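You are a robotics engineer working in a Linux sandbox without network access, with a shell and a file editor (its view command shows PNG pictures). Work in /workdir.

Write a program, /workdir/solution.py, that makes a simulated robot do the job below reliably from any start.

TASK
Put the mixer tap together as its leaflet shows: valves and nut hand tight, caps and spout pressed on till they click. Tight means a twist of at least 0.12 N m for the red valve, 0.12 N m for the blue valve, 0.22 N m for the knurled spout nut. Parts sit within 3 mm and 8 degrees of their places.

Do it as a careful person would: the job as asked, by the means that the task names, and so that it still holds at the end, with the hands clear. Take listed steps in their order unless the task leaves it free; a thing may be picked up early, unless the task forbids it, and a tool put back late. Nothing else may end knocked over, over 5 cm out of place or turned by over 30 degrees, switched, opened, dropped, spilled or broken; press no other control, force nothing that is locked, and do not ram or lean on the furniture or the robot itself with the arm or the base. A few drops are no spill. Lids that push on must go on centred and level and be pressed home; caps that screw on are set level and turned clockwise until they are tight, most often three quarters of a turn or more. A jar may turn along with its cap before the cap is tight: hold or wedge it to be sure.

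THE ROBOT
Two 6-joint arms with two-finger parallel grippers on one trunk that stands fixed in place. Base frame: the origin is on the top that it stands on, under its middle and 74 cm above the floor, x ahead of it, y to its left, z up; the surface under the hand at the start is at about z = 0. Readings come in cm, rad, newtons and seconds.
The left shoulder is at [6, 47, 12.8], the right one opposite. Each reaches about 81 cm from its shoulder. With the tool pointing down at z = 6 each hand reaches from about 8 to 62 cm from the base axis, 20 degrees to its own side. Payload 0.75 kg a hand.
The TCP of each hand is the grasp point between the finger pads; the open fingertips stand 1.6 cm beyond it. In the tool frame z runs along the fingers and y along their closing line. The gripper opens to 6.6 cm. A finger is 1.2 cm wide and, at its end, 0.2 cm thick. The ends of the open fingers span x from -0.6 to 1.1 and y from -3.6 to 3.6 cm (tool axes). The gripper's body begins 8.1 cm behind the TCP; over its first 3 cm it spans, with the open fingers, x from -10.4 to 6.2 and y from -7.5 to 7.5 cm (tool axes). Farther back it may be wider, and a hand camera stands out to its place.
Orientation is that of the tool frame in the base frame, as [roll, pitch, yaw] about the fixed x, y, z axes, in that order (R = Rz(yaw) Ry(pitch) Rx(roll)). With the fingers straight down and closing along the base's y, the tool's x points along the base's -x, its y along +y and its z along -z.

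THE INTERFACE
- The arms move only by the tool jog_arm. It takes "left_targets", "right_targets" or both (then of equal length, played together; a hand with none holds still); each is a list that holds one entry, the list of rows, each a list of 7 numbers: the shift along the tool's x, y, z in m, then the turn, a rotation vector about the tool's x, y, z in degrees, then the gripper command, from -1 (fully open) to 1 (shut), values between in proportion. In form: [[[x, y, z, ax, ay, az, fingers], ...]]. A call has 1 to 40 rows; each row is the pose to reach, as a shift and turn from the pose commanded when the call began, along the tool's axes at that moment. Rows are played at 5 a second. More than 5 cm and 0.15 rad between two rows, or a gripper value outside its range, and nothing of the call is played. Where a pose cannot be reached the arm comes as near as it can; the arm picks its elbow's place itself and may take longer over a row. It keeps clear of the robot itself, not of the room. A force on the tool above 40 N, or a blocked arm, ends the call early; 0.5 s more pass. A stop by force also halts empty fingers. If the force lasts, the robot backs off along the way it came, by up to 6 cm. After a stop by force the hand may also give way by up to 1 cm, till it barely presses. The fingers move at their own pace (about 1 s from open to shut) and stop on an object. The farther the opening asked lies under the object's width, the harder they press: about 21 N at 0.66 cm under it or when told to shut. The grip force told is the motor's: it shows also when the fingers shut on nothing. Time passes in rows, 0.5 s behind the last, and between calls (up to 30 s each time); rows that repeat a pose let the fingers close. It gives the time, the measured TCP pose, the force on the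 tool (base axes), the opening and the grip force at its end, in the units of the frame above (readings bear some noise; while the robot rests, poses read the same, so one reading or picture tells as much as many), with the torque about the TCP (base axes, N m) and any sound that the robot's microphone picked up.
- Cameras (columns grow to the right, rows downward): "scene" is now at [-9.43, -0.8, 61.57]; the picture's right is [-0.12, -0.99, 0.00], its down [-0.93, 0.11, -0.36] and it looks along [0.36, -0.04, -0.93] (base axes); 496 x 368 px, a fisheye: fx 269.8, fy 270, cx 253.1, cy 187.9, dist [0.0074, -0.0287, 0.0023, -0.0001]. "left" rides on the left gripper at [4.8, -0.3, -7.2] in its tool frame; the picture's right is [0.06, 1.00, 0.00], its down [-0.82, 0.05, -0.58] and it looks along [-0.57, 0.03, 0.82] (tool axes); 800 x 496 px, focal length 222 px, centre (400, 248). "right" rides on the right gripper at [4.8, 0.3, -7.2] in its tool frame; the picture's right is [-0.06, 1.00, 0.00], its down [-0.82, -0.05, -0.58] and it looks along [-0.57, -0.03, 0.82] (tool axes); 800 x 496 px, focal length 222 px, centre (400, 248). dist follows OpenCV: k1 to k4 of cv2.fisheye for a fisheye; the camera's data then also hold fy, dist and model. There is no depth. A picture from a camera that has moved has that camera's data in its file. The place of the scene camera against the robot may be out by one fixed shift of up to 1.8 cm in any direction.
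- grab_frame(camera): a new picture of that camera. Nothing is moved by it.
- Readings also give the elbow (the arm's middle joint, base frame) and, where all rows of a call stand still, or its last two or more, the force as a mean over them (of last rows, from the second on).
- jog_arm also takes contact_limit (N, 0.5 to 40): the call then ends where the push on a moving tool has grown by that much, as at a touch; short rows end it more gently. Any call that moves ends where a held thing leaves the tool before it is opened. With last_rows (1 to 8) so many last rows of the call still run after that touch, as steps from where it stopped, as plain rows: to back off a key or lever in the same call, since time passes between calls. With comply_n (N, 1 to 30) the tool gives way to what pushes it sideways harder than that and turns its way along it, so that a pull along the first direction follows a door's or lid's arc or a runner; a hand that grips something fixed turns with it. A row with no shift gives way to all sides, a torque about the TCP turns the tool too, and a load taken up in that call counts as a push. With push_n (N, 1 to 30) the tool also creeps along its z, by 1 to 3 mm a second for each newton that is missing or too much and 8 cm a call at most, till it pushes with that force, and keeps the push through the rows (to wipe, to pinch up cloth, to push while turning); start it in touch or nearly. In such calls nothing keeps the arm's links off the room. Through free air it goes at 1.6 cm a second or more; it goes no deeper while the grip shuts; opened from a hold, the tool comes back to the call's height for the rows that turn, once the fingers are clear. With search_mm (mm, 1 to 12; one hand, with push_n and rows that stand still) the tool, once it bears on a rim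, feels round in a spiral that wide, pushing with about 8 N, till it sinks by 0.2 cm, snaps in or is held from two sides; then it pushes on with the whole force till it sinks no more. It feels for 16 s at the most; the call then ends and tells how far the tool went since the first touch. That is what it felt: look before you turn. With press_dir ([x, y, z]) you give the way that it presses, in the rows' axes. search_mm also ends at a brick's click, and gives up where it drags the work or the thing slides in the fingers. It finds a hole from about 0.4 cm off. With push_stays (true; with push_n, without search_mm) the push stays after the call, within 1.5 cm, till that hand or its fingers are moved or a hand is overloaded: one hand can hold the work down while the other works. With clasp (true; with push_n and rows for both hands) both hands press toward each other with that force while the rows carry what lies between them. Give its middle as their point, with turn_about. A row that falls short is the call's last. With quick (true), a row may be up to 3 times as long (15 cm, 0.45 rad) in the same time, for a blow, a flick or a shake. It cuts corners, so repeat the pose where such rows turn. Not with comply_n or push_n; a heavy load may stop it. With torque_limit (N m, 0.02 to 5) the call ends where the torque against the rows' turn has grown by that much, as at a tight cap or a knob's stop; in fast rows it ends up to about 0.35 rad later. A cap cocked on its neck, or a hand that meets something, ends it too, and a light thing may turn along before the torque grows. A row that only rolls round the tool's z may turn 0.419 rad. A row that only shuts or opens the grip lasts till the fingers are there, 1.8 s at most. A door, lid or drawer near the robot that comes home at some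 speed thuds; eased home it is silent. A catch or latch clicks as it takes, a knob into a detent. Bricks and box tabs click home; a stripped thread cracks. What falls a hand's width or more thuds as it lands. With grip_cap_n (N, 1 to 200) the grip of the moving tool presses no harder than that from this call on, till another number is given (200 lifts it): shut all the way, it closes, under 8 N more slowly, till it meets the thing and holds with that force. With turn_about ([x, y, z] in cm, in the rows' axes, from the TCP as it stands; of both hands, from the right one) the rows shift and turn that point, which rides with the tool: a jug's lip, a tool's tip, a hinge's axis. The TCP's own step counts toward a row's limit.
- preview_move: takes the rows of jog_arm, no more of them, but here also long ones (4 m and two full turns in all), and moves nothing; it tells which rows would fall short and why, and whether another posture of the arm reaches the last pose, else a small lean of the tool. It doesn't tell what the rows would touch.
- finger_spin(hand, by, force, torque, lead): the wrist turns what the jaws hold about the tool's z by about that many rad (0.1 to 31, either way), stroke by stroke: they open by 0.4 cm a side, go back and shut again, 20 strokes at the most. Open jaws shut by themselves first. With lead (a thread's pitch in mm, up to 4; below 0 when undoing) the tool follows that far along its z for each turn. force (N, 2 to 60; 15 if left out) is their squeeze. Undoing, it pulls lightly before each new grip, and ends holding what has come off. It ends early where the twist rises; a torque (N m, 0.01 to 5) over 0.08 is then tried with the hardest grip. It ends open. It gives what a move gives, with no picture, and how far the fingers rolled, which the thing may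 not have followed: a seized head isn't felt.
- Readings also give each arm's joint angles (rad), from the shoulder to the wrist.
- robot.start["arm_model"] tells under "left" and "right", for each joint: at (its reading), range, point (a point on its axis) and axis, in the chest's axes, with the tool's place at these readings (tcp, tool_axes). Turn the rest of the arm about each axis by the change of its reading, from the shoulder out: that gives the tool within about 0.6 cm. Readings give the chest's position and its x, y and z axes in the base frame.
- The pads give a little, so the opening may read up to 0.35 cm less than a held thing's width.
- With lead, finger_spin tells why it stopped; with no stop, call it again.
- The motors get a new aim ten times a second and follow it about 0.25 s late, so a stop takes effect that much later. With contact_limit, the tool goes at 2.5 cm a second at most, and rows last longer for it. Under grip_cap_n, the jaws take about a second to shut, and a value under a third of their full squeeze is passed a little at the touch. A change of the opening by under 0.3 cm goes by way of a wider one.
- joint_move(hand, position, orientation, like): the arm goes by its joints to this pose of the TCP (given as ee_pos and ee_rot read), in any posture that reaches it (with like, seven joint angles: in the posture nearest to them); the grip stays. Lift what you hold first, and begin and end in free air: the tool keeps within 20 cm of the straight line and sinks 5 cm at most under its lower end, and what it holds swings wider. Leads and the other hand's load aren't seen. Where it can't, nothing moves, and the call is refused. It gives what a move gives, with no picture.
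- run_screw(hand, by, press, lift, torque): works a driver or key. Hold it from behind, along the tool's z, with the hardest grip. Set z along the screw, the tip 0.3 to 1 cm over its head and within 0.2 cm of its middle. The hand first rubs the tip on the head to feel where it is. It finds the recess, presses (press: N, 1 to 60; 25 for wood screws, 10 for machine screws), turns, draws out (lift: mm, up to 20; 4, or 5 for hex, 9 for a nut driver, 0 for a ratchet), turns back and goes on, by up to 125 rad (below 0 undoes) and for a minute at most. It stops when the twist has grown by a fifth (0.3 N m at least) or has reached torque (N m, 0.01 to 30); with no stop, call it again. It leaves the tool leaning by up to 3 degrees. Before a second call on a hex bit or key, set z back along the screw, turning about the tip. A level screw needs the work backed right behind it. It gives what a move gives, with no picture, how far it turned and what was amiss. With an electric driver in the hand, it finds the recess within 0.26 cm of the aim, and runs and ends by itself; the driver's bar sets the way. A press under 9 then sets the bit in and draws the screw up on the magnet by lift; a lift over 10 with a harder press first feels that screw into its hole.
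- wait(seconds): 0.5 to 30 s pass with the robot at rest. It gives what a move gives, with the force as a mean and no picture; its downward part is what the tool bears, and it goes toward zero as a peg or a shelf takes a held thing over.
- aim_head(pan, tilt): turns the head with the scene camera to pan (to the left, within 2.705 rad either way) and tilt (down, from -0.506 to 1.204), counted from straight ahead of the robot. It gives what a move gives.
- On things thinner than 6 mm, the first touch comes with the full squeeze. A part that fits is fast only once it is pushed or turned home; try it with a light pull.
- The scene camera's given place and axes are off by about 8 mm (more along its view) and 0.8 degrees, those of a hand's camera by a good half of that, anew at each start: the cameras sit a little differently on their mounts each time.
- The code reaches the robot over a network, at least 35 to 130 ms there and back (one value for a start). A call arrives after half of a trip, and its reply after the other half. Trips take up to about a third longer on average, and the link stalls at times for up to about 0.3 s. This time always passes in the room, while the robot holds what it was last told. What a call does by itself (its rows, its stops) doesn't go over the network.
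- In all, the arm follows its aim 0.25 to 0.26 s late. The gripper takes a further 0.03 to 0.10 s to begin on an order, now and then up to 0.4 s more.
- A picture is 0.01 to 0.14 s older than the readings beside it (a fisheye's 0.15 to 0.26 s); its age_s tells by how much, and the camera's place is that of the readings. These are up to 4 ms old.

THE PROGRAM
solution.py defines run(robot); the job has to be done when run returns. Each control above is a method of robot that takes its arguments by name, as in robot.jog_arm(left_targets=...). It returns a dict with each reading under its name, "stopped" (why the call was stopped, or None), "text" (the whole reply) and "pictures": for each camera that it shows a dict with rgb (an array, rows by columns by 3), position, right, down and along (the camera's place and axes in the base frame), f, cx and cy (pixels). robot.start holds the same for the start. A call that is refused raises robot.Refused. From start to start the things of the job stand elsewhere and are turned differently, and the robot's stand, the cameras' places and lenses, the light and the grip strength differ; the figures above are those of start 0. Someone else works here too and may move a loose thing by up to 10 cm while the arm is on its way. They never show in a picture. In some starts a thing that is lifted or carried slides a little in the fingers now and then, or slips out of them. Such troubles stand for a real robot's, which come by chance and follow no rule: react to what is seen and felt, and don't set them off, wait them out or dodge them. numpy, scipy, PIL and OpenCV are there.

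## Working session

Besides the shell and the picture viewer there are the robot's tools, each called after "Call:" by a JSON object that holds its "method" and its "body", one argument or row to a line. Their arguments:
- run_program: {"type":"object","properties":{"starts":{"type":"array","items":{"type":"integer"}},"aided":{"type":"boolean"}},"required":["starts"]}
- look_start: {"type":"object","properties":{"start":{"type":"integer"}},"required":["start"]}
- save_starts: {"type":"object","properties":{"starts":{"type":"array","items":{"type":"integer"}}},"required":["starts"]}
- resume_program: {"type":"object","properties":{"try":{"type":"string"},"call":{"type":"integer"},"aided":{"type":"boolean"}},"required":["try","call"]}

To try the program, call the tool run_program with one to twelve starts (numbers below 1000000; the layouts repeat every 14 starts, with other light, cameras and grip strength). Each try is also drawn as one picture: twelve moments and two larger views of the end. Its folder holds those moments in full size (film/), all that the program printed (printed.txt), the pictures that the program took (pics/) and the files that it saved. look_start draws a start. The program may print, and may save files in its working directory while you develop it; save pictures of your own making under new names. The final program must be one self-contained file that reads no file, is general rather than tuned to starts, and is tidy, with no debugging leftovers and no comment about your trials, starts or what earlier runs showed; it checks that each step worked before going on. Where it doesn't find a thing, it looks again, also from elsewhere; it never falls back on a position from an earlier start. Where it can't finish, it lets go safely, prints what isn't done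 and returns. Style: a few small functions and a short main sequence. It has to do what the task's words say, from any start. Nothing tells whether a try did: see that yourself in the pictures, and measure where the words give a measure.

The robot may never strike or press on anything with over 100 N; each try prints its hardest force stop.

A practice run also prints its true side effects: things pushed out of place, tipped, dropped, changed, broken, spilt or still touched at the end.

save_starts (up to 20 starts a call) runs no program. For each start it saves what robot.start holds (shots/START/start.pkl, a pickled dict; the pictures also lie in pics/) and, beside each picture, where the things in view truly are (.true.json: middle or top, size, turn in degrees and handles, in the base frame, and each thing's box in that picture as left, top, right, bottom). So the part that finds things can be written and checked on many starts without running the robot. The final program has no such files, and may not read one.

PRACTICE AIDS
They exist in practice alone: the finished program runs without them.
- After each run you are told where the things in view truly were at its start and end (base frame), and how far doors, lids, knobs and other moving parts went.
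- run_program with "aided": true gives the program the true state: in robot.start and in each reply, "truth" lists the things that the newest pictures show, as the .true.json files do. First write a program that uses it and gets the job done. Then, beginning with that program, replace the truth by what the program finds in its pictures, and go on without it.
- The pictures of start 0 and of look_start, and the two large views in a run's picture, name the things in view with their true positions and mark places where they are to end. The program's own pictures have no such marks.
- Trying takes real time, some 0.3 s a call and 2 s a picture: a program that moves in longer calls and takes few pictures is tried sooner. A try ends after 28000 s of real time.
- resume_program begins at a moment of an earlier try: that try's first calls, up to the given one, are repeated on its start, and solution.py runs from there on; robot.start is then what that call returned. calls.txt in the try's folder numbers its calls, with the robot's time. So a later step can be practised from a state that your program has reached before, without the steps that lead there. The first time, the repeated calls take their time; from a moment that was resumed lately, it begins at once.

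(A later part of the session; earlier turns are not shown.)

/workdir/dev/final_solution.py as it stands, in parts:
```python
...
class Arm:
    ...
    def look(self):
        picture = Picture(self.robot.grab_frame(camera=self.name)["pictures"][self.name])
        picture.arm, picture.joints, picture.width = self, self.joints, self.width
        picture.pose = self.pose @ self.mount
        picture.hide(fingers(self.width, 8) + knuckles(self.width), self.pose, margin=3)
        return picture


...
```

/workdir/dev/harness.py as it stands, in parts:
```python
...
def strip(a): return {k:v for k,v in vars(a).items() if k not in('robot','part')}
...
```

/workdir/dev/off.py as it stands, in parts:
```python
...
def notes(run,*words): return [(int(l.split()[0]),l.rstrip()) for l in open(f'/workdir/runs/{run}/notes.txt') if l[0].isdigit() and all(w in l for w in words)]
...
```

```bash
cd /workdir; ls runs/023_start108/pics | grep png | tail -50 | tr '\n' ' '; cat > /tmp/m.py <<'E'
import sys,cv2,numpy as np,glob
run=sys.argv[1]; out=sys.argv[2]; names=sys.argv[3:]
ims=[]
for n in names:
    f=glob.glob(f'/workdir/runs/{run}/pics/{n}_*.png')[0]
    im=cv2.imread(f)[::-1,::-1]
    im=im[60:400,200:600]
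    im=cv2.resize(im,None,fx=1.2,fy=1.2,interpolation=cv2.INTER_CUBIC).copy()
    cv2.putText(im,n,(5,25),0,0.8,(0,0,255),2)
    ims.append(im)
while len(ims)%3: ims.append(ims[0]*0)
cv2.imwrite(out,np.vstack([np.hstack(ims[i:i+3]) for i in range(0,len(ims),3)]))
E
cp /tmp/m.py dev/montage.py; sed -n 380,640p runs/023_start108/calls.txt | awk '{printf "%s:%s:%s ",$1,$2,$4}' | sed 's/jog_arm/j/g;s/grab_frame/PIC/g'
```

```text
322_left.png 324_left.png 326_left.png 328_left.png 333_right.png 335_right.png 347_right.png 349_right.png 351_right.png 354_right.png 356_right.png 358_right.png 360_right.png 362_right.png 371_right.png 379_right.png 381_right.png 384_left.png 387_left.png 397_left.png 406_right.png 409_right.png 419_right.png 426_right.png 428_right.png 430_right.png 432_right.png 442_right.png 484_right.png 520_right.png 552_right.png 562_right.png 564_right.png 572_right.png 588_right.png 590_right.png 594_right.png 596_right.png 622_right.png 624_right.png 628_right.png 632_right.png 634_right.png 661_right.png 665_right.png 669_right.png 673_right.png 677_right.png 681_right.png 685_right.png 380:638.3:j 381:640.0:j 382:641.4:j 383:641.6:PIC 384:642.7:j 385:642.9:PIC 386:648.6:j 387:648.7:PIC 388:650.4:j 389:650.6:PIC 390:651.7:j 391:652.7:j 392:654.8:j 393:656.0:j 394:657.7:j 395:659.1:j 396:664.4:j 397:666.3:j 398:666.4:PIC 399:668.1:j 400:669.4:j 401:670.8:j 402:672.3:j 403:673.5:j 404:674.8:j 405:676.0:j 406:677.1:j 407:678.5:j 408:680.0:j 409:681.2:j 410:682.7:j 411:683.9:j 412:685.0:j 413:686.4:j 414:687.9:j 415:689.3:j 416:690.6:j 417:691.9:j 418:693.1:j 419:694.1:j 420:695.7:j 421:697.1:j 422:698.6:j 423:699.8:j 424:701.2:j 425:702.5:j 426:703.5:j 427:705.0:j 428:706.4:j 429:707.9:j 430:709.1:j 431:710.3:j 432:711.4:j 433:712.4:j 434:713.9:j 435:715.4:j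 436:716.8:j 437:718.0:j 438:720.3:j 439:720.5:PIC 440:722.3:j 441:723.3:j 442:724.8:j 443:726.3:j 444:727.7:j 445:728.8:j 446:729.8:j 447:731.1:j 448:732.6:j 449:733.8:j 450:734.9:j 451:735.9:j 452:737.4:j 453:738.8:j 454:740.0:j 455:741.1:j 456:742.2:j 457:743.2:j 458:744.7:j 459:746.1:j 460:747.6:j 461:748.8:j 462:750.1:j 463:751.3:j 464:752.4:j 465:753.9:j 466:755.6:j 467:756.9:j 468:757.9:j 469:759.0:j 470:760.0:j 471:761.5:j 472:762.8:j 473:765.0:j 474:765.1:PIC 475:767.2:j 476:768.3:j 477:769.8:j 478:771.2:j 479:772.5:j 480:773.7:j 481:775.0:j 482:776.4:j 483:777.9:j 484:779.1:j 485:780.2:j 486:781.6:j 487:783.1:j 488:784.4:j 489:785.4:j 490:786.7:j 491:788.1:j 492:789.6:j 493:790.8:j 494:791.9:j 495:793.1:j 496:794.6:j 497:796.1:j 498:797.3:j 499:798.6:j 500:799.8:j 501:801.3:j 502:802.8:j 503:804.0:j 504:807.8:j 505:807.9:PIC 506:809.3:j 507:810.3:j 508:812.9:j 509:815.1:j 510:816.1:j 511:817.2:j 512:819.4:j 513:821.8:j 514:821.9:PIC 515:823.4:j 516:823.6:PIC 517:824.7:j 518:826.0:j 519:828.2:j 520:829.4:j 521:830.5:j 522:832.0:j 523:835.8:j 524:836.0:PIC 525:837.9:j 526:838.9:j 527:840.1:j 528:841.8:j 529:843.3:j 530:844.8:j 531:846.0:j 532:847.0:j 533:848.5:j 534:850.0:j 535:851.0:j 536:853.1:j 537:855.2:j 538:856.8:j 539:858.3:j 540:858.4:PIC 541:859.9:j 542:860.0:PIC 543:865.6:j 544:867.5:j 545:867.6:PIC 546:869.1:j 547:869.3:PIC 548:870.4:j 549:871.6:j 550:873.7:j 551:875.0:j 552:876.2:j 553:884.3:j 554:885.7:j 555:889.2:j 556:890.0:j 557:891.3:j 558:892.4:j 559:893.4:j 560:899.8:j 561:900.9:j 562:904.1:j 563:905.0:j 564:906.0:j 565:907.3:j 566:908.5:j 567:909.6:j 568:911.2:j 569:912.4:j 570:914.6:j 571:918.0:j 572:918.1:PIC 573:920.0:j 574:920.1:PIC 575:921.0:j 576:922.1:j 577:923.0:j 578:923.1:PIC 579:924.0:j 580:925.1:j 581:926.0:j 582:926.1:PIC 583:927.9:j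 584:928.0:PIC 585:929.5:j 586:930.6:j 587:931.8:j 588:934.3:j 589:935.5:j 590:936.8:j 591:938.0:j 592:939.6:j 593:949.2:j 594:951.1:j 595:954.4:j 596:955.2:j 597:956.5:j 598:957.6:j 599:958.8:j 600:966.5:j 601:967.5:j 602:970.8:j 603:971.6:j 604:972.9:j 605:973.9:j 606:974.9:j 607:976.0:j 608:978.4:j 609:981.9:j 610:982.0:PIC 611:982.9:j 612:984.0:j 613:984.8:j 614:985.0:PIC 615:985.9:j 616:986.9:j 617:988.5:j 618:988.6:PIC 619:989.5:j 620:990.6:j 621:992.1:j 622:992.2:PIC 623:993.2:j 624:994.2:j 625:995.2:j 626:995.3:PIC 627:996.3:j 628:997.3:j 629:999.0:j 630:999.1:PIC 631:1000.0:j 632:1001.1:j 633:1001.9:j 634:1002.1:PIC 635:1003.0:j 636:1004.0:j 637:1004.9:j 638:1005.9:j 
```

```bash
cd /workdir; python dev/montage.py 023_start108 tmp/m1.png 406 409 419 426 430 432 442 484 520; python dev/montage.py 023_start108 tmp/m2.png 552 562 564 572 588 590 594 596 622
```

```text
(no output)
```

View /workdir/tmp/m1.png

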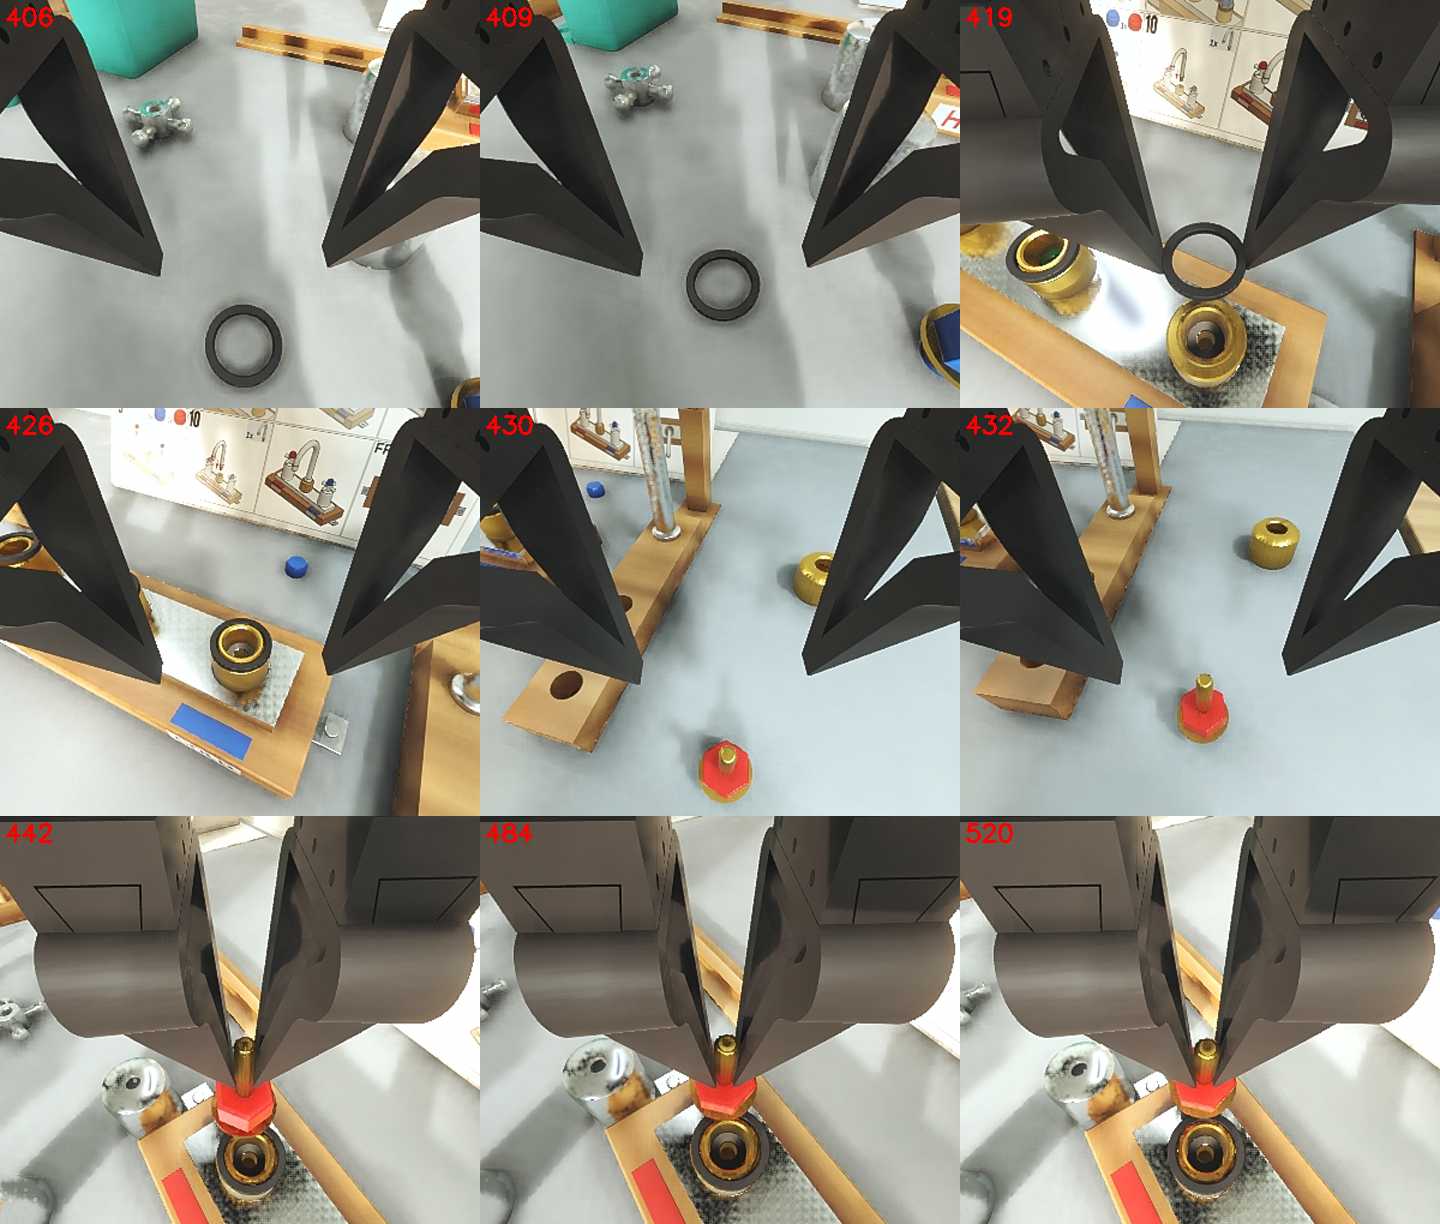

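View /workdir/tmp/m2.png

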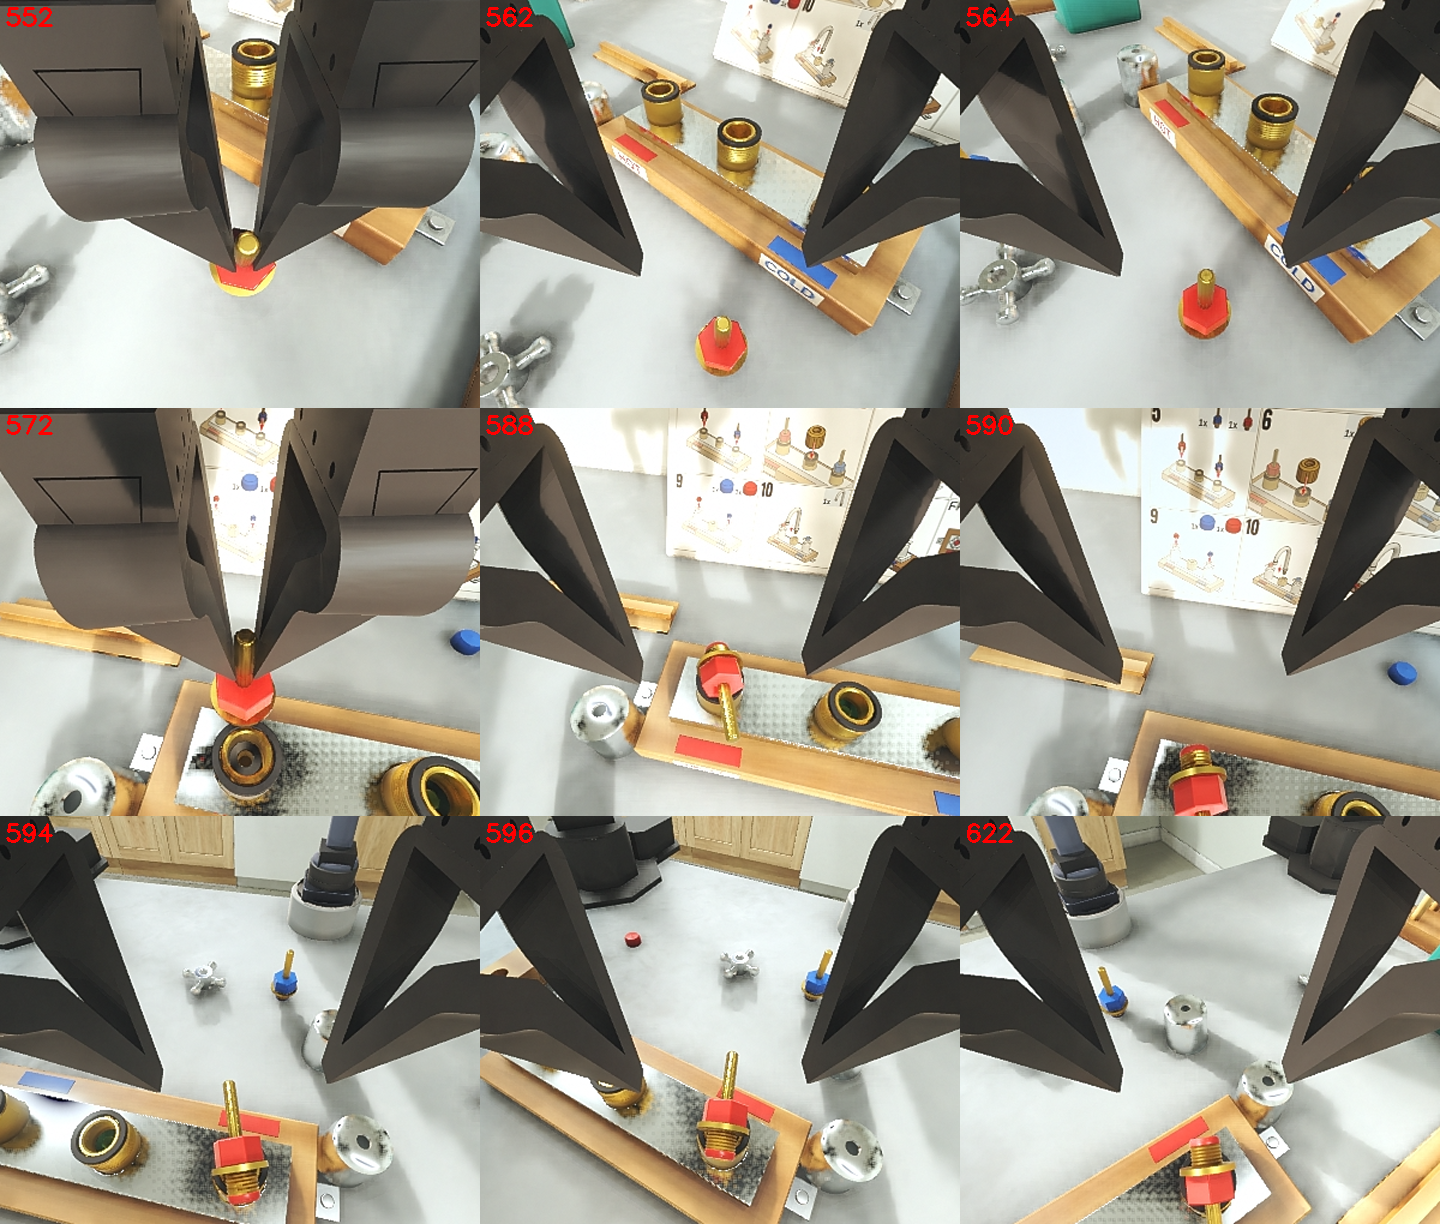

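```bash
cd /workdir; ls runs | sed 's/_start.*//' | sort | uniq -c; grep -h "hold" runs/021_start42/notes.txt | head -8; cat > dev/slides.py <<'E'
import glob,re,sys
for f in sorted(glob.glob('/workdir/runs/02[01]_start*/notes.txt')):
    out=[]
    for l in open(f):
        if ' hold ' in l or 'TROUBLE' in l and 'lost' in l:
            out.append(l.strip())
    print(f.split('/')[-2])
    for l in out:
        if 'TROUBLE' in l: print('    ',l[:100]); continue
        m=re.findall(r'\[([^\]]*)\]',l)
        if m:
            v=[float(x) for x in m[0].replace(',',' ').split()]
            if abs(v[2])>0.35: print('    ',l[:170])
E
python dev/slides.py | head -150
```

```text
      1 003
      1 004
      3 005
      6 006
      1 007
      4 008
      4 009
     12 010
      3 011
      2 012
      4 013
      6 014
     12 015
     12 020
     12 021
     12 022
     12 023
97 197s plate+0: hold 0.54 298 [0.00 -0.03 0.09 -0.08 -0.01 -0.14] | true [-0.10 2.30 8.00] tilt 0 yaw -90.00
126 239s seat+9: hold 0.69 39 [0.02 -0.01 -0.00 0.02 0.42 0.00] | true [1.00 -2.10 8.80] tilt 0 yaw -50.00
150 274s seat-9: hold 0.69 43 [0.06 0.01 -0.02 -0.03 0.99 0.00] | true [1.00 2.20 8.10] tilt 0 yaw -131.00
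172 301s limiter+0: hold 0.64 41 [0.01 0.01 0.02 -0.03 0.19 -0.00] | true [1.50 1.90 7.80] tilt 0 yaw 104.00
197 342s ring+9: hold 0.61 112 [0.09 -0.01 -0.03 0.00 -1.34 -0.01] | true [1.30 -1.80 8.10] tilt 6 yaw 25.00
221 378s ring+0: hold 0.70 105 [0.03 -0.00 0.03 -0.01 0.07 0.01] | true [1.20 -2.10 7.40] tilt 0 yaw 25.00
244 409s ring-9: hold 0.74 106 [-0.01 0.00 -0.01 -0.02 0.03 0.01] | true [-11.90 -1.60 2.00] tilt 3 yaw -166.00
263 441s ring-9: hold 0.58 118 [-0.02 0.01 0.02 -0.06 0.07 -0.02] | true [1.30 2.10 8.00] tilt 2 yaw 180.00
020_start28
020_start29
020_start30
     317 530s valve+9: TROUBLE the right hand lost what it held
020_start32
020_start33
     117 216s plate+0: TROUBLE the right hand lost what it held
     144 262s plate+0: TROUBLE the left hand lost what it held
020_start34
020_start36
020_start37
020_start38
     498 836s nut+0: hold 0.47 178 [-0.02 -0.01 0.40 -0.19 3.08 0.02] | true [2.20 1.40 7.90] tilt 3 yaw -135.00
     590 986s shroud-9: TROUBLE the right hand lost what it held
020_start39
020_start40
020_start41
021_start42
021_start43
021_start44
     299 472s valve+9: TROUBLE the right hand lost what it held
021_start45
021_start46
021_start47
021_start48
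021_start49
     584 877s nut+0: TROUBLE the right hand lost what it held
021_start50
021_start51
021_start52
021_start53
```

```bash
cd /workdir; cat src/20_vision.py src/50_calibration.py; cat runs/023_start108/pics/588_right.json
```

```text
# ---------------------------------------------------------------- pictures and edge models

class Picture:
    """A picture, its lens, the camera's pose, and the mask of what the fingers leave free."""

    def __init__(self, data):
        self.image = cv2.GaussianBlur(data["rgb"], (0, 0), 0.6)
        self.focal = np.array([data["f"], data.get("fy", data["f"])])
        self.centre = np.array([data["cx"], data["cy"]]) - 0.5
        self.fisheye = [*data["dist"][::-1], 1] if "dist" in data else None
        self.pose = np.eye(4)
        self.pose[:3] = np.column_stack([data[key] for key in ("right", "down", "along", "position")])
        self.pose = twist(untwist(self.pose))
        self.free = np.pad(np.ones(np.array(self.image.shape[:2]) - 6, "u1"), 3)

    def lens(self, points):
        if self.fisheye is None:
            return points[..., :2] / np.maximum(points[..., 2:], 0.01) * self.focal + self.centre
        radius = norm(points[..., :2], axis=-1, keepdims=True) + 1e-9
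        angle = np.arctan2(radius, points[..., 2:])
        bent = np.where(angle < 1.3, angle * np.polyval(self.fisheye, angle ** 2), 9)
        return points[..., :2] / radius * bent * self.focal + self.centre

    def project(self, points):
        return self.lens((points - self.pose[:3, 3]) @ self.pose[:3, :3])

    def rays(self, pixels):
        flat = (pixels - self.centre) / self.focal
        if self.fisheye is not None:
            angle = radius = norm(flat, axis=-1, keepdims=True) + 1e-9
            for _ in range(5):
                angle = radius / np.polyval(self.fisheye, angle ** 2)
            flat = flat / radius * np.tan(np.minimum(angle, 1.5))
        return unit(np.concatenate([flat, np.ones_like(flat[..., :1])], -1)) @ self.pose[:3, :3].T

    def hide(self, solids, pose, margin=4):
        for solid in solids:
            outline = cv2.convexHull(np.clip(self.project(apply(pose, solid.points)), -3e3, 3e3).round().astype("i4"))
            cv2.fillConvexPoly(self.free, outline, 0)
            cv2.polylines(self.free, [outline], True, 0, 2 * margin)


def sample(image, pixels):
    """The image's values at pixel positions of any shape; zero outside."""
    flat = np.clip(pixels, -9, 9999).astype("f4").reshape(-1, 2)
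    padded = np.pad(flat, ((0, -len(flat) % 512), (0, 0))).reshape(-1, 512, 2)
    values = cv2.remap(image, padded, None, cv2.INTER_LINEAR)
    return values.reshape(-1, *image.shape[2:])[:len(flat)].reshape(pixels.shape[:-1] + image.shape[2:])


COLOURS = dict(wood=(190, 140, 80), brass=(190, 150, 50), red=(190, 40, 35), blue=(45, 85, 175),
               green=(50, 150, 60), white=(215, 215, 210), table=(150, 155, 158),
               black=None, bore=None, chrome=None, rim=None)
MATERIALS = list(COLOURS)


def contrast(inner, outer):
    """The change of colour across an edge between two materials; NaN where it may be any."""
    pair = {inner, outer}
    if inner == outer:
        return np.zeros(3)
    if pair & {"black", "bore"}:
        return np.full(3, -1 / 3 if inner in ("black", "bore") else 1 / 3)
    if pair & {"chrome", "rim"} or pair in ({"wood", "brass"}, {"white", "table"}):
        return np.full(3, np.nan)
    first, second = np.array(COLOURS[inner], float), np.array(COLOURS[outer], float)
    change, mean = first / first.sum() - second / second.sum(), unit(first + second)
    return 1.2 * unit(change - mean * (change @ mean))


CONTRASTS = np.array([[contrast(inner, outer) for outer in MATERIALS] for inner in MATERIALS])


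class Solid:
    """A convex piece of one material."""

    def __init__(self, material, points):
        self.material = MATERIALS.index(material)
        self.points = np.asarray(points, float)
        planes = ConvexHull(self.points).equations
        self.planes = planes[np.unique(planes.round(5), axis=0, return_index=True)[1]]
        self.middle = self.points.mean(0)
        self.radius = norm(self.points - self.middle, axis=1).max()

    def moved(self, pose):
        solid = copy.copy(self)
        solid.points, solid.planes, solid.middle = apply(pose, self.points), self.planes @ inv(pose), apply(pose, [self.middle])[0]
        return solid


def circle(radius, z=0.0, sides=32, y=0.0):
    angles = np.arange(sides) * 2 * np.pi / sides
    return np.column_stack([radius * np.cos(angles), y + radius * np.sin(angles), np.full(sides, z)])


def lathe(material, *profile, **options):
    return Solid(material, np.vstack([circle(radius, z, **options) for radius, z in profile]))


def cylinder(material, radius, bottom, top, **options):
    return lathe(material, (radius, bottom), (radius, top), **options)


def disc(material, radius, z, **options):
    return cylinder(material, radius, z, z + 0.01, **options)


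def box(material, xs, ys, zs):
    return Solid(material, lattice(xs, ys, zs))


def first_hits(solids, eye, rays):
    """For each ray the index of the first solid that it meets, or -1."""
    depth, which = np.full(len(rays), np.inf), np.full(len(rays), -1)
    for index, solid in enumerate(solids):
        offset = solid.middle - eye
        near = np.flatnonzero(offset @ offset - (rays @ offset) ** 2 < solid.radius ** 2)
        slope = rays[near] @ solid.planes[:, :3].T + 1e-12
        reach = -(solid.planes[:, :3] @ eye + solid.planes[:, 3]) / slope
        enter, leave = np.where(slope < 0, reach, 0).max(1), np.where(slope > 0, reach, np.inf).min(1)
        hit = (enter < leave) & (enter < depth[near])
        depth[near[hit]], which[near[hit]] = enter[hit], index
    return which


def silhouette(solid, eye, step):
    """Points on the solid's outline as seen from the eye, `step` rad apart, and their tangents."""
    offsets = solid.points - eye
    ahead = -solid.planes[np.argmax(solid.planes[:, :3] @ eye + solid.planes[:, 3]), :3]
    across = unit(np.cross(ahead, (0.3, 0.5, 0.81)))
    flat = offsets @ np.column_stack([across, np.cross(ahead, across)]) / np.maximum(offsets @ ahead, 1e-3)[:, None]
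    corners = solid.points[cv2.convexHull(flat.astype("f4"), returnPoints=False)[:, 0]]
    sides = np.roll(corners, -1, 0) - corners
    along = np.r_[0, np.cumsum(norm(np.cross(sides, unit(corners - eye)), axis=1) / norm(corners + sides / 2 - eye, axis=1))]
    share, side = np.modf(np.interp(np.arange(step / 2, along[-1], step), along, np.arange(len(along))))
    side = side.astype(int)
    return corners[side] + sides[side] * share[:, None], unit(sides[side])


def visible_edges(picture, solids, pose, gap, others=(), ground="table"):
    """Points on the model's edges that the picture shows, their normals in it and their contrasts."""
    eye = (inv(pose) @ picture.pose)[:3, 3]
    outlines = [silhouette(solid, eye, gap / picture.focal[0]) for solid in solids]
    owner = np.repeat(np.arange(len(solids)), [len(points) for points, _ in outlines])
    points, tangents = map(np.vstack, zip(*outlines))
    pixels = picture.project(apply(pose, points))
    normals = unit(picture.project(apply(pose, points + 0.01 * tangents)) - pixels)[:, ::-1] * (1, -1)
    rays = picture.rays(np.vstack([pixels - 0.5 * normals, pixels + 1.2 * normals])) @ pose[:3, :3]
    inner, outer = first_hits([*solids, *others], eye, rays).reshape(2, -1)
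    materials = np.array([solid.material for solid in (*solids, *others)] + [MATERIALS.index(ground)])
    contrasts = CONTRASTS[materials[inner], materials[outer]]
    seen = (inner == owner) & (contrasts != 0).any(1) & (sample(picture.free, pixels) > 0)
    return points[seen], normals[seen], contrasts[seen]


def edge_strength(picture, pixels, normals, contrasts, reach):
    """How clear an edge there is at each pixel step along each normal."""
    line = pixels[:, None] + np.arange(-reach - 1, reach + 2)[:, None] * normals[:, None]
    aside = normals[:, None, ::-1] * (1, -1)
    colours = sample(picture.image, np.stack([line - aside, line, line + aside])).mean(0)
    change = (colours[:, :-2] - colours[:, 2:]) / (colours[:, 1:-1].mean(2, keepdims=True) / 2 + 60)
    signed = np.einsum("nkc,nc->nk", change, contrasts)
    strength = np.where(np.isnan(signed), norm(change, axis=2) / 2, np.maximum(signed, 0))
    return strength * sample(picture.free, line[:, 1:-1])


def nearest_edges(picture, pixels, normals, contrasts, reach):
    """The distance along each normal to the likeliest edge in the picture, and its weight."""
    strength = edge_strength(picture, pixels, normals, contrasts, reach + 1)
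    before, here, after = strength[:, :-2], strength[:, 1:-1], strength[:, 2:]
    steps = np.arange(-reach, reach + 1)
    weights = np.where((here > before) & (here >= after) & (here > 0.03), here / (here + 0.15), 0)
    best = np.arange(len(pixels)), (weights * np.exp(-(steps / reach) ** 2)).argmax(1)
    fraction = 0.5 * (before - after)[best] / ((before - 2 * here + after)[best] - 1e-9)
    return steps[best[1]] + np.clip(fraction, -0.5, 0.5), weights[best]


class Fit:
    """A model's pose, refined until its edges lie on those of the pictures.

    `spread` tells how far off the guess may be, as shifts along and turns about the pivot's axes.
    """

    def __init__(self, pictures, solids, guess, spread, reaches=(8, 5, 3, 2, 2), gap=3.0, pivot=None, **scene):
        pivot = guess if pivot is None else pivot
        prior, change, local = np.diag(1 / np.maximum(spread, 1e-5) ** 2), np.zeros(6), inv(pivot) @ guess
        self.pose, self.quality, self.count, self.information = guess, 0.0, 0, np.zeros((6, 6))
        for reach in reaches:
            nearby = pivot @ twist(change + np.vstack([np.zeros(6), 1e-4 * np.eye(6)])) @ local
            rows = np.vstack([self.compare(picture, solids, nearby, reach, gap, scene) for picture in pictures])
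            if len(rows) < 8:
                self.quality = 0.0
                return
            slopes, distances, weights = rows[:, :6], rows[:, 6], rows[:, 7]
            step = np.zeros(6)
            for share in (1.0, 0.6, 0.4, 0.3):
                misses = (distances - slopes @ step) / max(share * reach, 0.7)
                trust = weights / (1 + misses ** 2) ** 2 / (2 + 0.04 * reach ** 2)
                self.information = slopes.T @ (slopes * trust[:, None])
                step = np.linalg.solve(self.information + prior, slopes.T @ (trust * distances) - prior @ change)
            change = change + step
            self.pose, self.count = pivot @ twist(change) @ local, len(rows)
            self.quality = np.mean(weights * np.exp(-0.5 * (distances - slopes @ step) ** 2))

    @staticmethod
    def compare(picture, solids, nearby, reach, gap, scene):
        points, normals, contrasts = visible_edges(picture, solids, nearby[0], gap, **scene)
        if not len(points):
            return np.zeros((0, 8))
        pixels = picture.project(apply(nearby, points))
        slopes = ((pixels[1:] - pixels[0]) * normals).sum(2).T / 1e-4
        return np.column_stack([slopes, *nearest_edges(picture, pixels[0], normals, contrasts, reach)])


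def scan(picture, solids, guess, shifts, span=1.5, **scene):
    """For each shift of the guess, how well the model's edges lie on the picture's, and what share of them is in view."""
    size = max(norm(solid.middle[:2]) + solid.radius for solid in solids) * picture.focal[0] / norm((guess - picture.pose)[:3, 3])
    points, normals, contrasts = visible_edges(picture, solids, guess, max(size / 5, 2), **scene)
    if len(points) < 6:
        return np.zeros((2, len(shifts)))
    pixels = picture.project(apply(guess, points) + shifts[:, None])
    steps = span * np.array([-normals, normals, normals[:, ::-1] * (1, -1), normals[:, ::-1] * (-1, 1)])
    inner, outer, ahead, behind = sample(picture.image, pixels + steps[:, None]).astype("f4")
    scale = (inner + outer).sum(2) / 12 + 60
    signed = np.einsum("snc,nc->sn", inner - outer, contrasts.astype("f4"))
    strength = np.where(np.isnan(signed), (norm(inner - outer, axis=2) - norm(ahead - behind, axis=2)) / 2, signed).clip(0) / scale
    free = sample(picture.free, pixels)
    return (free * strength / (strength + 0.15)).sum(1) / (free.sum(1) + 3), free.mean(1)


def colour_masks(picture):
    logs = np.log(picture.image.astype("f4") + 12)
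    red_green, green_blue = logs[..., 0] - logs[..., 1], logs[..., 1] - logs[..., 2]
    red = (red_green > 0.75) & (green_blue < 0.4)
    blue = (red_green + green_blue < -0.6) & (green_blue < -0.25)
    wood = (red_green + green_blue > 0.4) & (red_green > 0) & ~red
    dark = picture.image.max(2) < 90
    return dict(red=red, blue=blue, wood=wood, table=~(red | blue | wood), dark=dark, light=~dark)


def colour_search(picture, probes, guess, spread, pivot, seed=0):
    """The pose near the guess that puts most of the probe points on their colours."""
    masks, random, best = colour_masks(picture), np.random.default_rng(seed), np.zeros(6)
    for blur, share in ((10, 1), (6, 0.5), (4, 0.25), (2, 0.12), (1.5, 0.06)):
        changes = np.vstack([best, best + random.normal(size=(1500, 6)) * spread * share])
        poses = pivot @ twist(changes) @ inv(pivot) @ guess
        scores = -0.3 * ((changes / np.maximum(spread, 1e-9)) ** 2).sum(1)
        for colour, points, weight in probes:
            mask = cv2.GaussianBlur(((masks[colour] - 0.3) * picture.free).astype("f4"), (0, 0), blur)
            scores += weight * sample(mask, picture.project(apply(poses, points))).sum(1)
        best = changes[scores.argmax()]
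    return pivot @ twist(best) @ inv(pivot) @ guess


# ---------------------------------------------------------------- calibration

JIG_PROBES = [("red", lattice([-4], np.linspace(7, 11, 6), [BOARD_TOP]), 3),
              ("blue", lattice([-4], np.linspace(-11, -7, 6), [BOARD_TOP]), 3),
              ("wood", lattice((-4.7, 4.4), np.linspace(-13.8, 13.8, 14), [BOARD_TOP]), 1),
              ("wood", lattice((-4, -1.3, 1.3, 4), (-13.8, 13.8), [BOARD_TOP]), 1),
              ("wood", lattice([-4], (-12, -6, 6, 12), [BOARD_TOP]), 1),
              ("table", lattice([5.6], np.linspace(-13.8, 13.8, 14), [BOARD_TOP]), 1),
              ("table", lattice([-5.7], np.linspace(-13.8, 13.8, 14), [0]), 1),
              ("table", lattice((-4, -1.3, 1.3, 4), (-15.6, 15.6), [1]), 1)]


def fit_jig(picture):
    masks, best = colour_masks(picture), (-np.inf, None)
    masks = {colour: cv2.GaussianBlur(mask.astype("f4"), (0, 0), 1.5) for colour, mask in masks.items()}
    for yaw in np.radians(np.arange(-45, 46, 5)):
        poses = frame(lattice(np.arange(15, 60), np.arange(-35, 36), [0])) @ about("z", yaw)
        scores = sum(weight * sample(masks[colour], picture.project(apply(poses, points))).sum(1)
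                     for colour, points, weight in JIG_PROBES)
        best = max(best, (scores.max(), poses[scores.argmax()]), key=lambda entry: entry[0])
    return Fit([picture], JIG, best[1], (1, 1, 0.7, 0.015, 0.015, 0.05), (4, 3, 2, 2))


def find_jig(robot):
    """The jig's pose in the base frame, as the scene camera sees it."""
    for pan, tilt in (0, 1.0), (-0.25, 0.85), (0.25, 1.1):
        robot.aim_head(pan=pan, tilt=tilt)
        fit = fit_jig(Picture(robot.grab_frame(camera="scene")["pictures"]["scene"]))
        note("jig", fit.quality, fit.pose[:3, 3])
        if fit.quality > 0.25:
            return frame(fit.pose[:3, 3] * (1, 1, 0)) @ about("z", heading(fit.pose))
    raise Trouble("the jig is not to be seen")


def calibrate_mount(arm):
    """Finds how the camera sits on the hand, from the open fingers in its picture."""
    picture = arm.look()
    picture.pose, picture.free[3:-3, 3:-3] = arm.mount, 1
    solids = fingers(picture.width)
    points, normals, _ = visible_edges(picture, solids, np.eye(4), 3)
    points, normals = points[points[:, 2] > -1.2], normals[points[:, 2] > -1.2]
    outward = 0.12 * normals @ arm.mount[:3, :2].T
    probes = [("dark", points - outward, 1), ("light", points + outward, 1)]
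    guess = colour_search(picture, probes, np.eye(4), np.array([0.5, 0.5, 0.5, 0, 0, 0]), np.eye(4))
    picture.free[int(picture.project(apply(guess, [(-1.3, 0, -1.2)]))[0, 1]):] = 0
    picture.hide(knuckles(picture.width), guess)
    fit = Fit([picture], solids, guess, (0.4, 0.4, 0.4, 0.008, 0.008, 0.008))
    if fit.quality > 0.45:
        arm.mount = inv(fit.pose) @ arm.mount
    note("mount", fit.quality)


def sight_jig(picture, solids):
    """Fits the jig in a hand camera's picture; a good fit also refines the arm's calibration."""
    arm = picture.arm
    tool = arm.pose_at(picture.joints)
    picture.pose = tool @ arm.mount
    spread = np.array([1.5, 1.5, 1, 0.06, 0.06, 0.06]) / (1 if len(arm.jig_views) < 3 else 3)
    for attempt in range(4):
        guess = colour_search(picture, JIG_PROBES, np.eye(4), spread, tool, attempt) if attempt else np.eye(4)
        fit = Fit([picture], solids, guess, spread, (10, 6, 4, 3, 2, 2), gap=4, pivot=tool)
        if fit.quality > 0.42 and fit.count > 120:
            noise = inv(fit.information + 1e-3 * np.eye(6)) * 4 + np.diag([0.05] * 3 + [0.002] * 3) ** 2
            arm.jig_views.append((picture.joints, inv(fit.pose) @ tool, np.linalg.cholesky(inv(noise)).T))
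            calibrate_arm(arm)
            return fit
    return None


def calibrate_arm(arm):
    """Solves for the joints' offsets and the base's pose that explain all views of the jig."""
    joints, seen, weights = map(np.array, zip(*arm.jig_views))
    spread = np.array([0.015, 0.015, 0.015, 0.05, 0.05, 0.05, 1.5, 1.5, 1, 0.003, 0.003, 0.015])

    def misses(errors):
        told = arm.first_base @ twist(errors[6:]) @ arm.forward(joints + errors[:6])
        scaled = np.einsum("nij,nj->ni", weights, untwist(inv(told) @ seen))
        return np.r_[(scaled / (1 + (scaled ** 2).sum(1, keepdims=True) / 20) ** 0.25).ravel(), errors / spread]

    errors = least_squares(misses, np.zeros(12), x_scale=spread).x
    arm.offsets, arm.base = errors[:6], arm.first_base @ twist(errors[6:])

{"position": [30.47, -6.14, 22.24], "right": [-0.2129, 0.9771, -0.0053], "down": [0.7776, 0.1727, 0.6047], "along": [0.5917, 0.1247, -0.7964], "f": 221.5, "cx": 400.0, "cy": 248.0, "age_s": 0.03}
```

```bash
cd /workdir; cat src/10_geometry.py; cat dev/off.py; cat dev/wrapper_solution.py; cat dev/wrap.py; cat dev/stress.py
```

```text
"""Puts the mixer tap together as its leaflet shows. Lengths are in cm, angles in rad."""
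import collections
import copy
import itertools

import cv2
import numpy as np
from numpy.linalg import inv, norm
from scipy import ndimage
from scipy.optimize import least_squares
from scipy.spatial import ConvexHull
from scipy.spatial.transform import Rotation


class Trouble(Exception):
    """A step that did not work."""


class Lost(Trouble):
    """A part that no search has found."""


# ---------------------------------------------------------------- geometry

def frame(place=(0, 0, 0), turn=(0, 0, 0)):
    """The pose of a place and a rotation vector. Like the helpers below, it also takes stacks."""
    place, turn = np.broadcast_arrays(np.asarray(place, float), np.asarray(turn, float))
    pose = np.zeros(place.shape[:-1] + (4, 4))
    pose[..., :3, :3] = Rotation.from_rotvec(turn.reshape(-1, 3).copy()).as_matrix().reshape(place.shape + (3,))
    pose[..., :3, 3] = place
    pose[..., 3, 3] = 1
    return pose


def about(axis, angle):
    return frame(turn=np.multiply.outer(angle, np.eye(3)["xyz".index(axis)]))


def up(height):
    return frame((0, 0, height))


def twist(vector):
    return frame(vector[..., :3], vector[..., 3:6])


def untwist(pose):
    turn = Rotation.from_matrix(pose[..., :3, :3]).as_rotvec()
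    return np.concatenate([pose[..., :3, 3], turn], -1)


def apply(pose, points):
    return np.asarray(points, float) @ np.swapaxes(pose[..., :3, :3], -1, -2) + pose[..., None, :3, 3]


def unit(vector):
    return vector / (norm(vector, axis=-1, keepdims=True) + 1e-12)


def heading(pose):
    return np.arctan2(pose[..., 1, 0], pose[..., 0, 0])


def wrap(angle, period=2 * np.pi):
    return (angle + period / 2) % period - period / 2


def lattice(*axes):
    return np.array(list(itertools.product(*axes)), float)


def pointing(place, yaw=0.0, lean=0.0):
    """A tool pose with the fingers down; a lean turns them towards the heading `yaw`."""
    return frame(place) @ about("z", yaw) @ about("y", np.pi - lean)

from data import *
import core as C, time
JIG={0:(33.2,-4),6:(33.2,-4),2:(33.2,-9),7:(33.2,-9),9:(33.2,-9),10:(38.2,-14)}
def jig_of(k): return np.r_[JIG.get(k%14,(38.2,-4)),0]
class Fake:
    def __init__(s,L): s.L=L; s.start=s.un(L[0]['r'])
    def un(s,r): return {**r,'pictures':{c:unpack(p) for c,p in r['pictures'].items()}}
    def grab_frame(s,camera): return s.un(s.e['r'])
DEG=np.array([1,1,1,57.3,57.3,57.3])
def draw(p,solids,T,k=1,im=None,col=(0,255,0),**kw):
    im=cv2.resize(p.image,None,fx=k,fy=k,interpolation=cv2.INTER_CUBIC) if im is None else im
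    X=C.visible_edges(p,solids,T,2.0/k**.5,**kw)[0]
    if len(X):
      for u,v in (p.project(C.apply(T,X))+.5)*k-.5: cv2.circle(im,(int(round(u)),int(round(v))),0,col,1)
    return im
def logpics(run,tag=None,hand=None):
    L=load(run); out=[]; files=picfiles(run,L)
    for d in L['pics']:
        if (tag is None or tag in d['tag']) and (hand is None or hand==d['hand']):
            rgb=cv2.imread(files[d['n']])[:,:,::-1].copy(); p=C.Picture({**d['data'],'rgb':rgb}); p.rgb=rgb
            for k in d:
                setattr(p,k,d[k])
            p.truth=d['data']['truth']; p.hide(C.fingers(p.width,8)+C.knuckles(p.width),p.tool,3); out.append(p)
    return out
def crop(p,X,r=50,k=4,im=None,flip=True):
    im=cv2.resize(p.rgb,None,fx=k,fy=k,interpolation=cv2.INTER_CUBIC) if im is None else im
    u,v=((p.project(np.array(X,float))+.5)*k).astype(int); z=cv2.getRectSubPix(im,(2*r*k,2*r*k),(float(u),float(v)))
    return np.ascontiguousarray(z[::-1,::-1] if flip else z)
def picfiles(run,L):
    fs=sorted((f for f in glob.glob(f'/workdir/runs/{run}/pics/*.png') if int(os.path.basename(f).split('_')[0])>0),key=lambda f:int(os.path.basename(f).split('_')[0]))
    ns=[c['n'] for c in L['calls'] if c['name']=='grab_frame']
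    return dict(zip(ns[::-1],fs[::-1]))
def calibrated(run,tag='survey'):
    L=load(run); P=logpics(run,tag); A={}
    for d in L['arms']:
        a=C.Arm.__new__(C.Arm); vars(a).update(d); A[a.name]=a
    for p in P: p.arm=A[p.hand]; p.pose=p.arm.pose_at(p.joints)@p.arm.mount
    return P,A,L
def ticks(im,x0,x1,y0,y1,k,step=2):
    for x in range(int(x0)+1,int(x1)+1):
        if x%step==0: cv2.line(im,(0,int((x1-x)*k)),(6,int((x1-x)*k)),(255,0,255),1); cv2.putText(im,str(x),(8,int((x1-x)*k)+3),0,.35,(255,0,255))
    for y in range(int(y0)+1,int(y1)+1):
        if y%step==0: cv2.line(im,(int((y1-y)*k),0),(int((y1-y)*k),6),(255,0,255),1); cv2.putText(im,str(y),(int((y1-y)*k)-9,16),0,.35,(255,0,255))
    return im
def ortho(P,z,x0,x1,y0,y1,k=20,step=2):
    X,Y=np.meshgrid(np.arange(x1,x0,-1/k),np.arange(y1,y0,-1/k),indexing='ij'); G=np.stack([X,Y,X*0+z],-1); S=0; W=1e-9
    for p in P:
        u=p.project(G); d=G-p.pose[:3,3]; w=C.sample(p.free,u)*(d[...,2]**2/(d**2).sum(-1)**2*400)**3; S=S+C.sample(p.rgb,u)*w[...,None]; W=W+w
    return ticks((S/W[...,None]).astype('u1'),x0,x1,y0,y1,k,step)
def runpic(run,n,L=None):
    """the picture taken in call n of a wrapped run, with the calibration of its step"""
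    L=L or load(run); d=[d for d in L['pics'] if d['n']==n][0]; rgb=cv2.imread(picfiles(run,L)[n])[:,:,::-1].copy(); p=C.Picture({**d['data'],'rgb':rgb}); p.rgb=rgb
    for k in d: setattr(p,k,d[k])
    p.truth=d['data']['truth']; p.hide(C.fingers(p.width,8)+C.knuckles(p.width),p.tool,3); return p
def notes(run,*words): return [(int(l.split()[0]),l.rstrip()) for l in open(f'/workdir/runs/{run}/notes.txt') if l[0].isdigit() and all(w in l for w in words)]
def state_bench(L,tag):
    st=[s for s in L['states'] if s['tag']==tag][0]; K={x.name:x for x in [*C.ALL_PARTS,C.STAND,C.RACK,C.LEAFLET]}; b=C.Bench.__new__(C.Bench); b.arms=[]; b.mirages=[]
    for d in st['arms']: a=C.Arm.__new__(C.Arm); vars(a).update(d); b.arms.append(a)
    b.parts=[]
    for n,T,f in st['parts']: p=C.Part(K[n],T); p.fitted=f; b.parts.append(p)
    b.fixtures={K[n]:C.Part(K[n],T) for n,T in st['fixtures']}; b.clutter=st['clutter']; b.robot_solids=[s.moved(b.arms[0].first_base) for s in (C.cylinder("black",5.5,-1,8),C.cylinder("black",3,-1,60))]
    return b
import sys; sys.path.insert(0,'/workdir/dev')
from wrap import run
"""dev only: runs core with logging"""
from harness import *
from core import *
KINDS={'cover plate':PLATE,'valve seat':SEAT,'flow limiter':LIMITER,'seal ring':RING,'red valve':RED_VALVE,'blue valve':BLUE_VALVE,'knurled spout nut':NUT,'valve shroud':SHROUD,'cross handle':HANDLE,'red index cap':RED_CAP,'blue index cap':BLUE_CAP,'swan neck spout':SPOUT}
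B=[]
def trace(arm,kind,label,*values,picture=None):
    T=[t for t in S['last'].get('truth',[]) if KINDS.get(t['name']) is kind]; extra=()
    if T:
        t=min(T,key=lambda t:norm((np.array(t['centre'])-JIGAT-arm.pose[:3,3])[:2])); c=np.array(t['centre'])-JIGAT
        extra='| true',np.array([c[0],wrap(c[1],9),t['foot_top_z'][0]]),'tilt',t['tilt'],'yaw',t['yaw']
    note(label,*values,*extra)
C.trace=trace
_note=C.note
def note2(*a):
    if a[0]=='STEP': S['tag']=a[1].split()[-1]+'%+d'%a[2]; save()
    _note(*a)
C.note=note2
_init=C.Bench.__init__
def init(s,r): _init(s,r); B.append(s)
C.Bench.__init__=init
STATES=[]
def save():
    b=B[0]; STATES.append(dict(n=S['n'],tag=S['tag'],parts=[(p.kind.name,p.pose,p.fitted) for p in b.parts],fixtures=[(p.kind.name,p.pose) for p in b.fixtures.values()],clutter=b.clutter,arms=copy.deepcopy([{**strip(a)} for a in b.arms])))
    dump(arms=[strip(a) for a in b.arms],states=STATES)
def run(robot):
    robot=Proxy(robot); S['tag']='survey'
    try: C.run(robot)
    except Exception: print(traceback.format_exc()[-700:]); note(traceback.format_exc())
    finally: S['tag']='end'; save()
"""dev only: like wrap, but lets parts fall in mid-carry to practise the recovery"""

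from wrap import *
import wrap as W
CHANCE={PLATE:.3,SEAT:.35,LIMITER:.4,RING:.15,RED_VALVE:.4,BLUE_VALVE:.4,NUT:.8,SHROUD:.45,HANDLE:.35,RED_CAP:.4,BLUE_CAP:.4,SPOUT:1.}
rng=np.random.default_rng(START); ARM=dict(on=False)
_jog=C.Arm.jog
def jog(s,twists,**o):
    if ARM['on'] and s.part and len(twists)>=9 and not o:
        ARM['on']=False; n=int(rng.integers(7,min(len(twists),13)+1)); kind=s.part.kind
        rows=[[*row[:3]/100,*np.degrees(row[3:]),1 if i<n-3 else max(1-2*(kind.width+1.5)/WIDEST,-1)] for i,row in enumerate(np.array(twists,float)[:n])]
        s.read(s.robot.jog_arm(**{f"{s.name}_targets":[np.array(rows).tolist()]})); s.command=s.joints-sag(s.joints); s.dropped=True
        trace(s,kind,'DROP',kind.name,s.pose[:3,3]); raise Trouble('practice drop')
    return _jog(s,twists,**o)
C.Arm.jog=jog
_step=C.do_step; FAILED=[]
def do_step(bench,kind,y):
    if any(y==y2 and (k in TIGHT or (k is HANDLE and kind is not SHROUD)) for k,y2 in FAILED): return
    ARM['on']=rng.random()<CHANCE[kind]
    try: _step(bench,kind,y)
    except Trouble as t: print('FAILED',t); note('FAILED',t); FAILED.append((kind,y))
    ARM['on']=False
C.do_step=do_step
def run(robot):
    C.print=lambda *a:None if 'Trying' in a[0] else print(*a)
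    W.run(robot)
```

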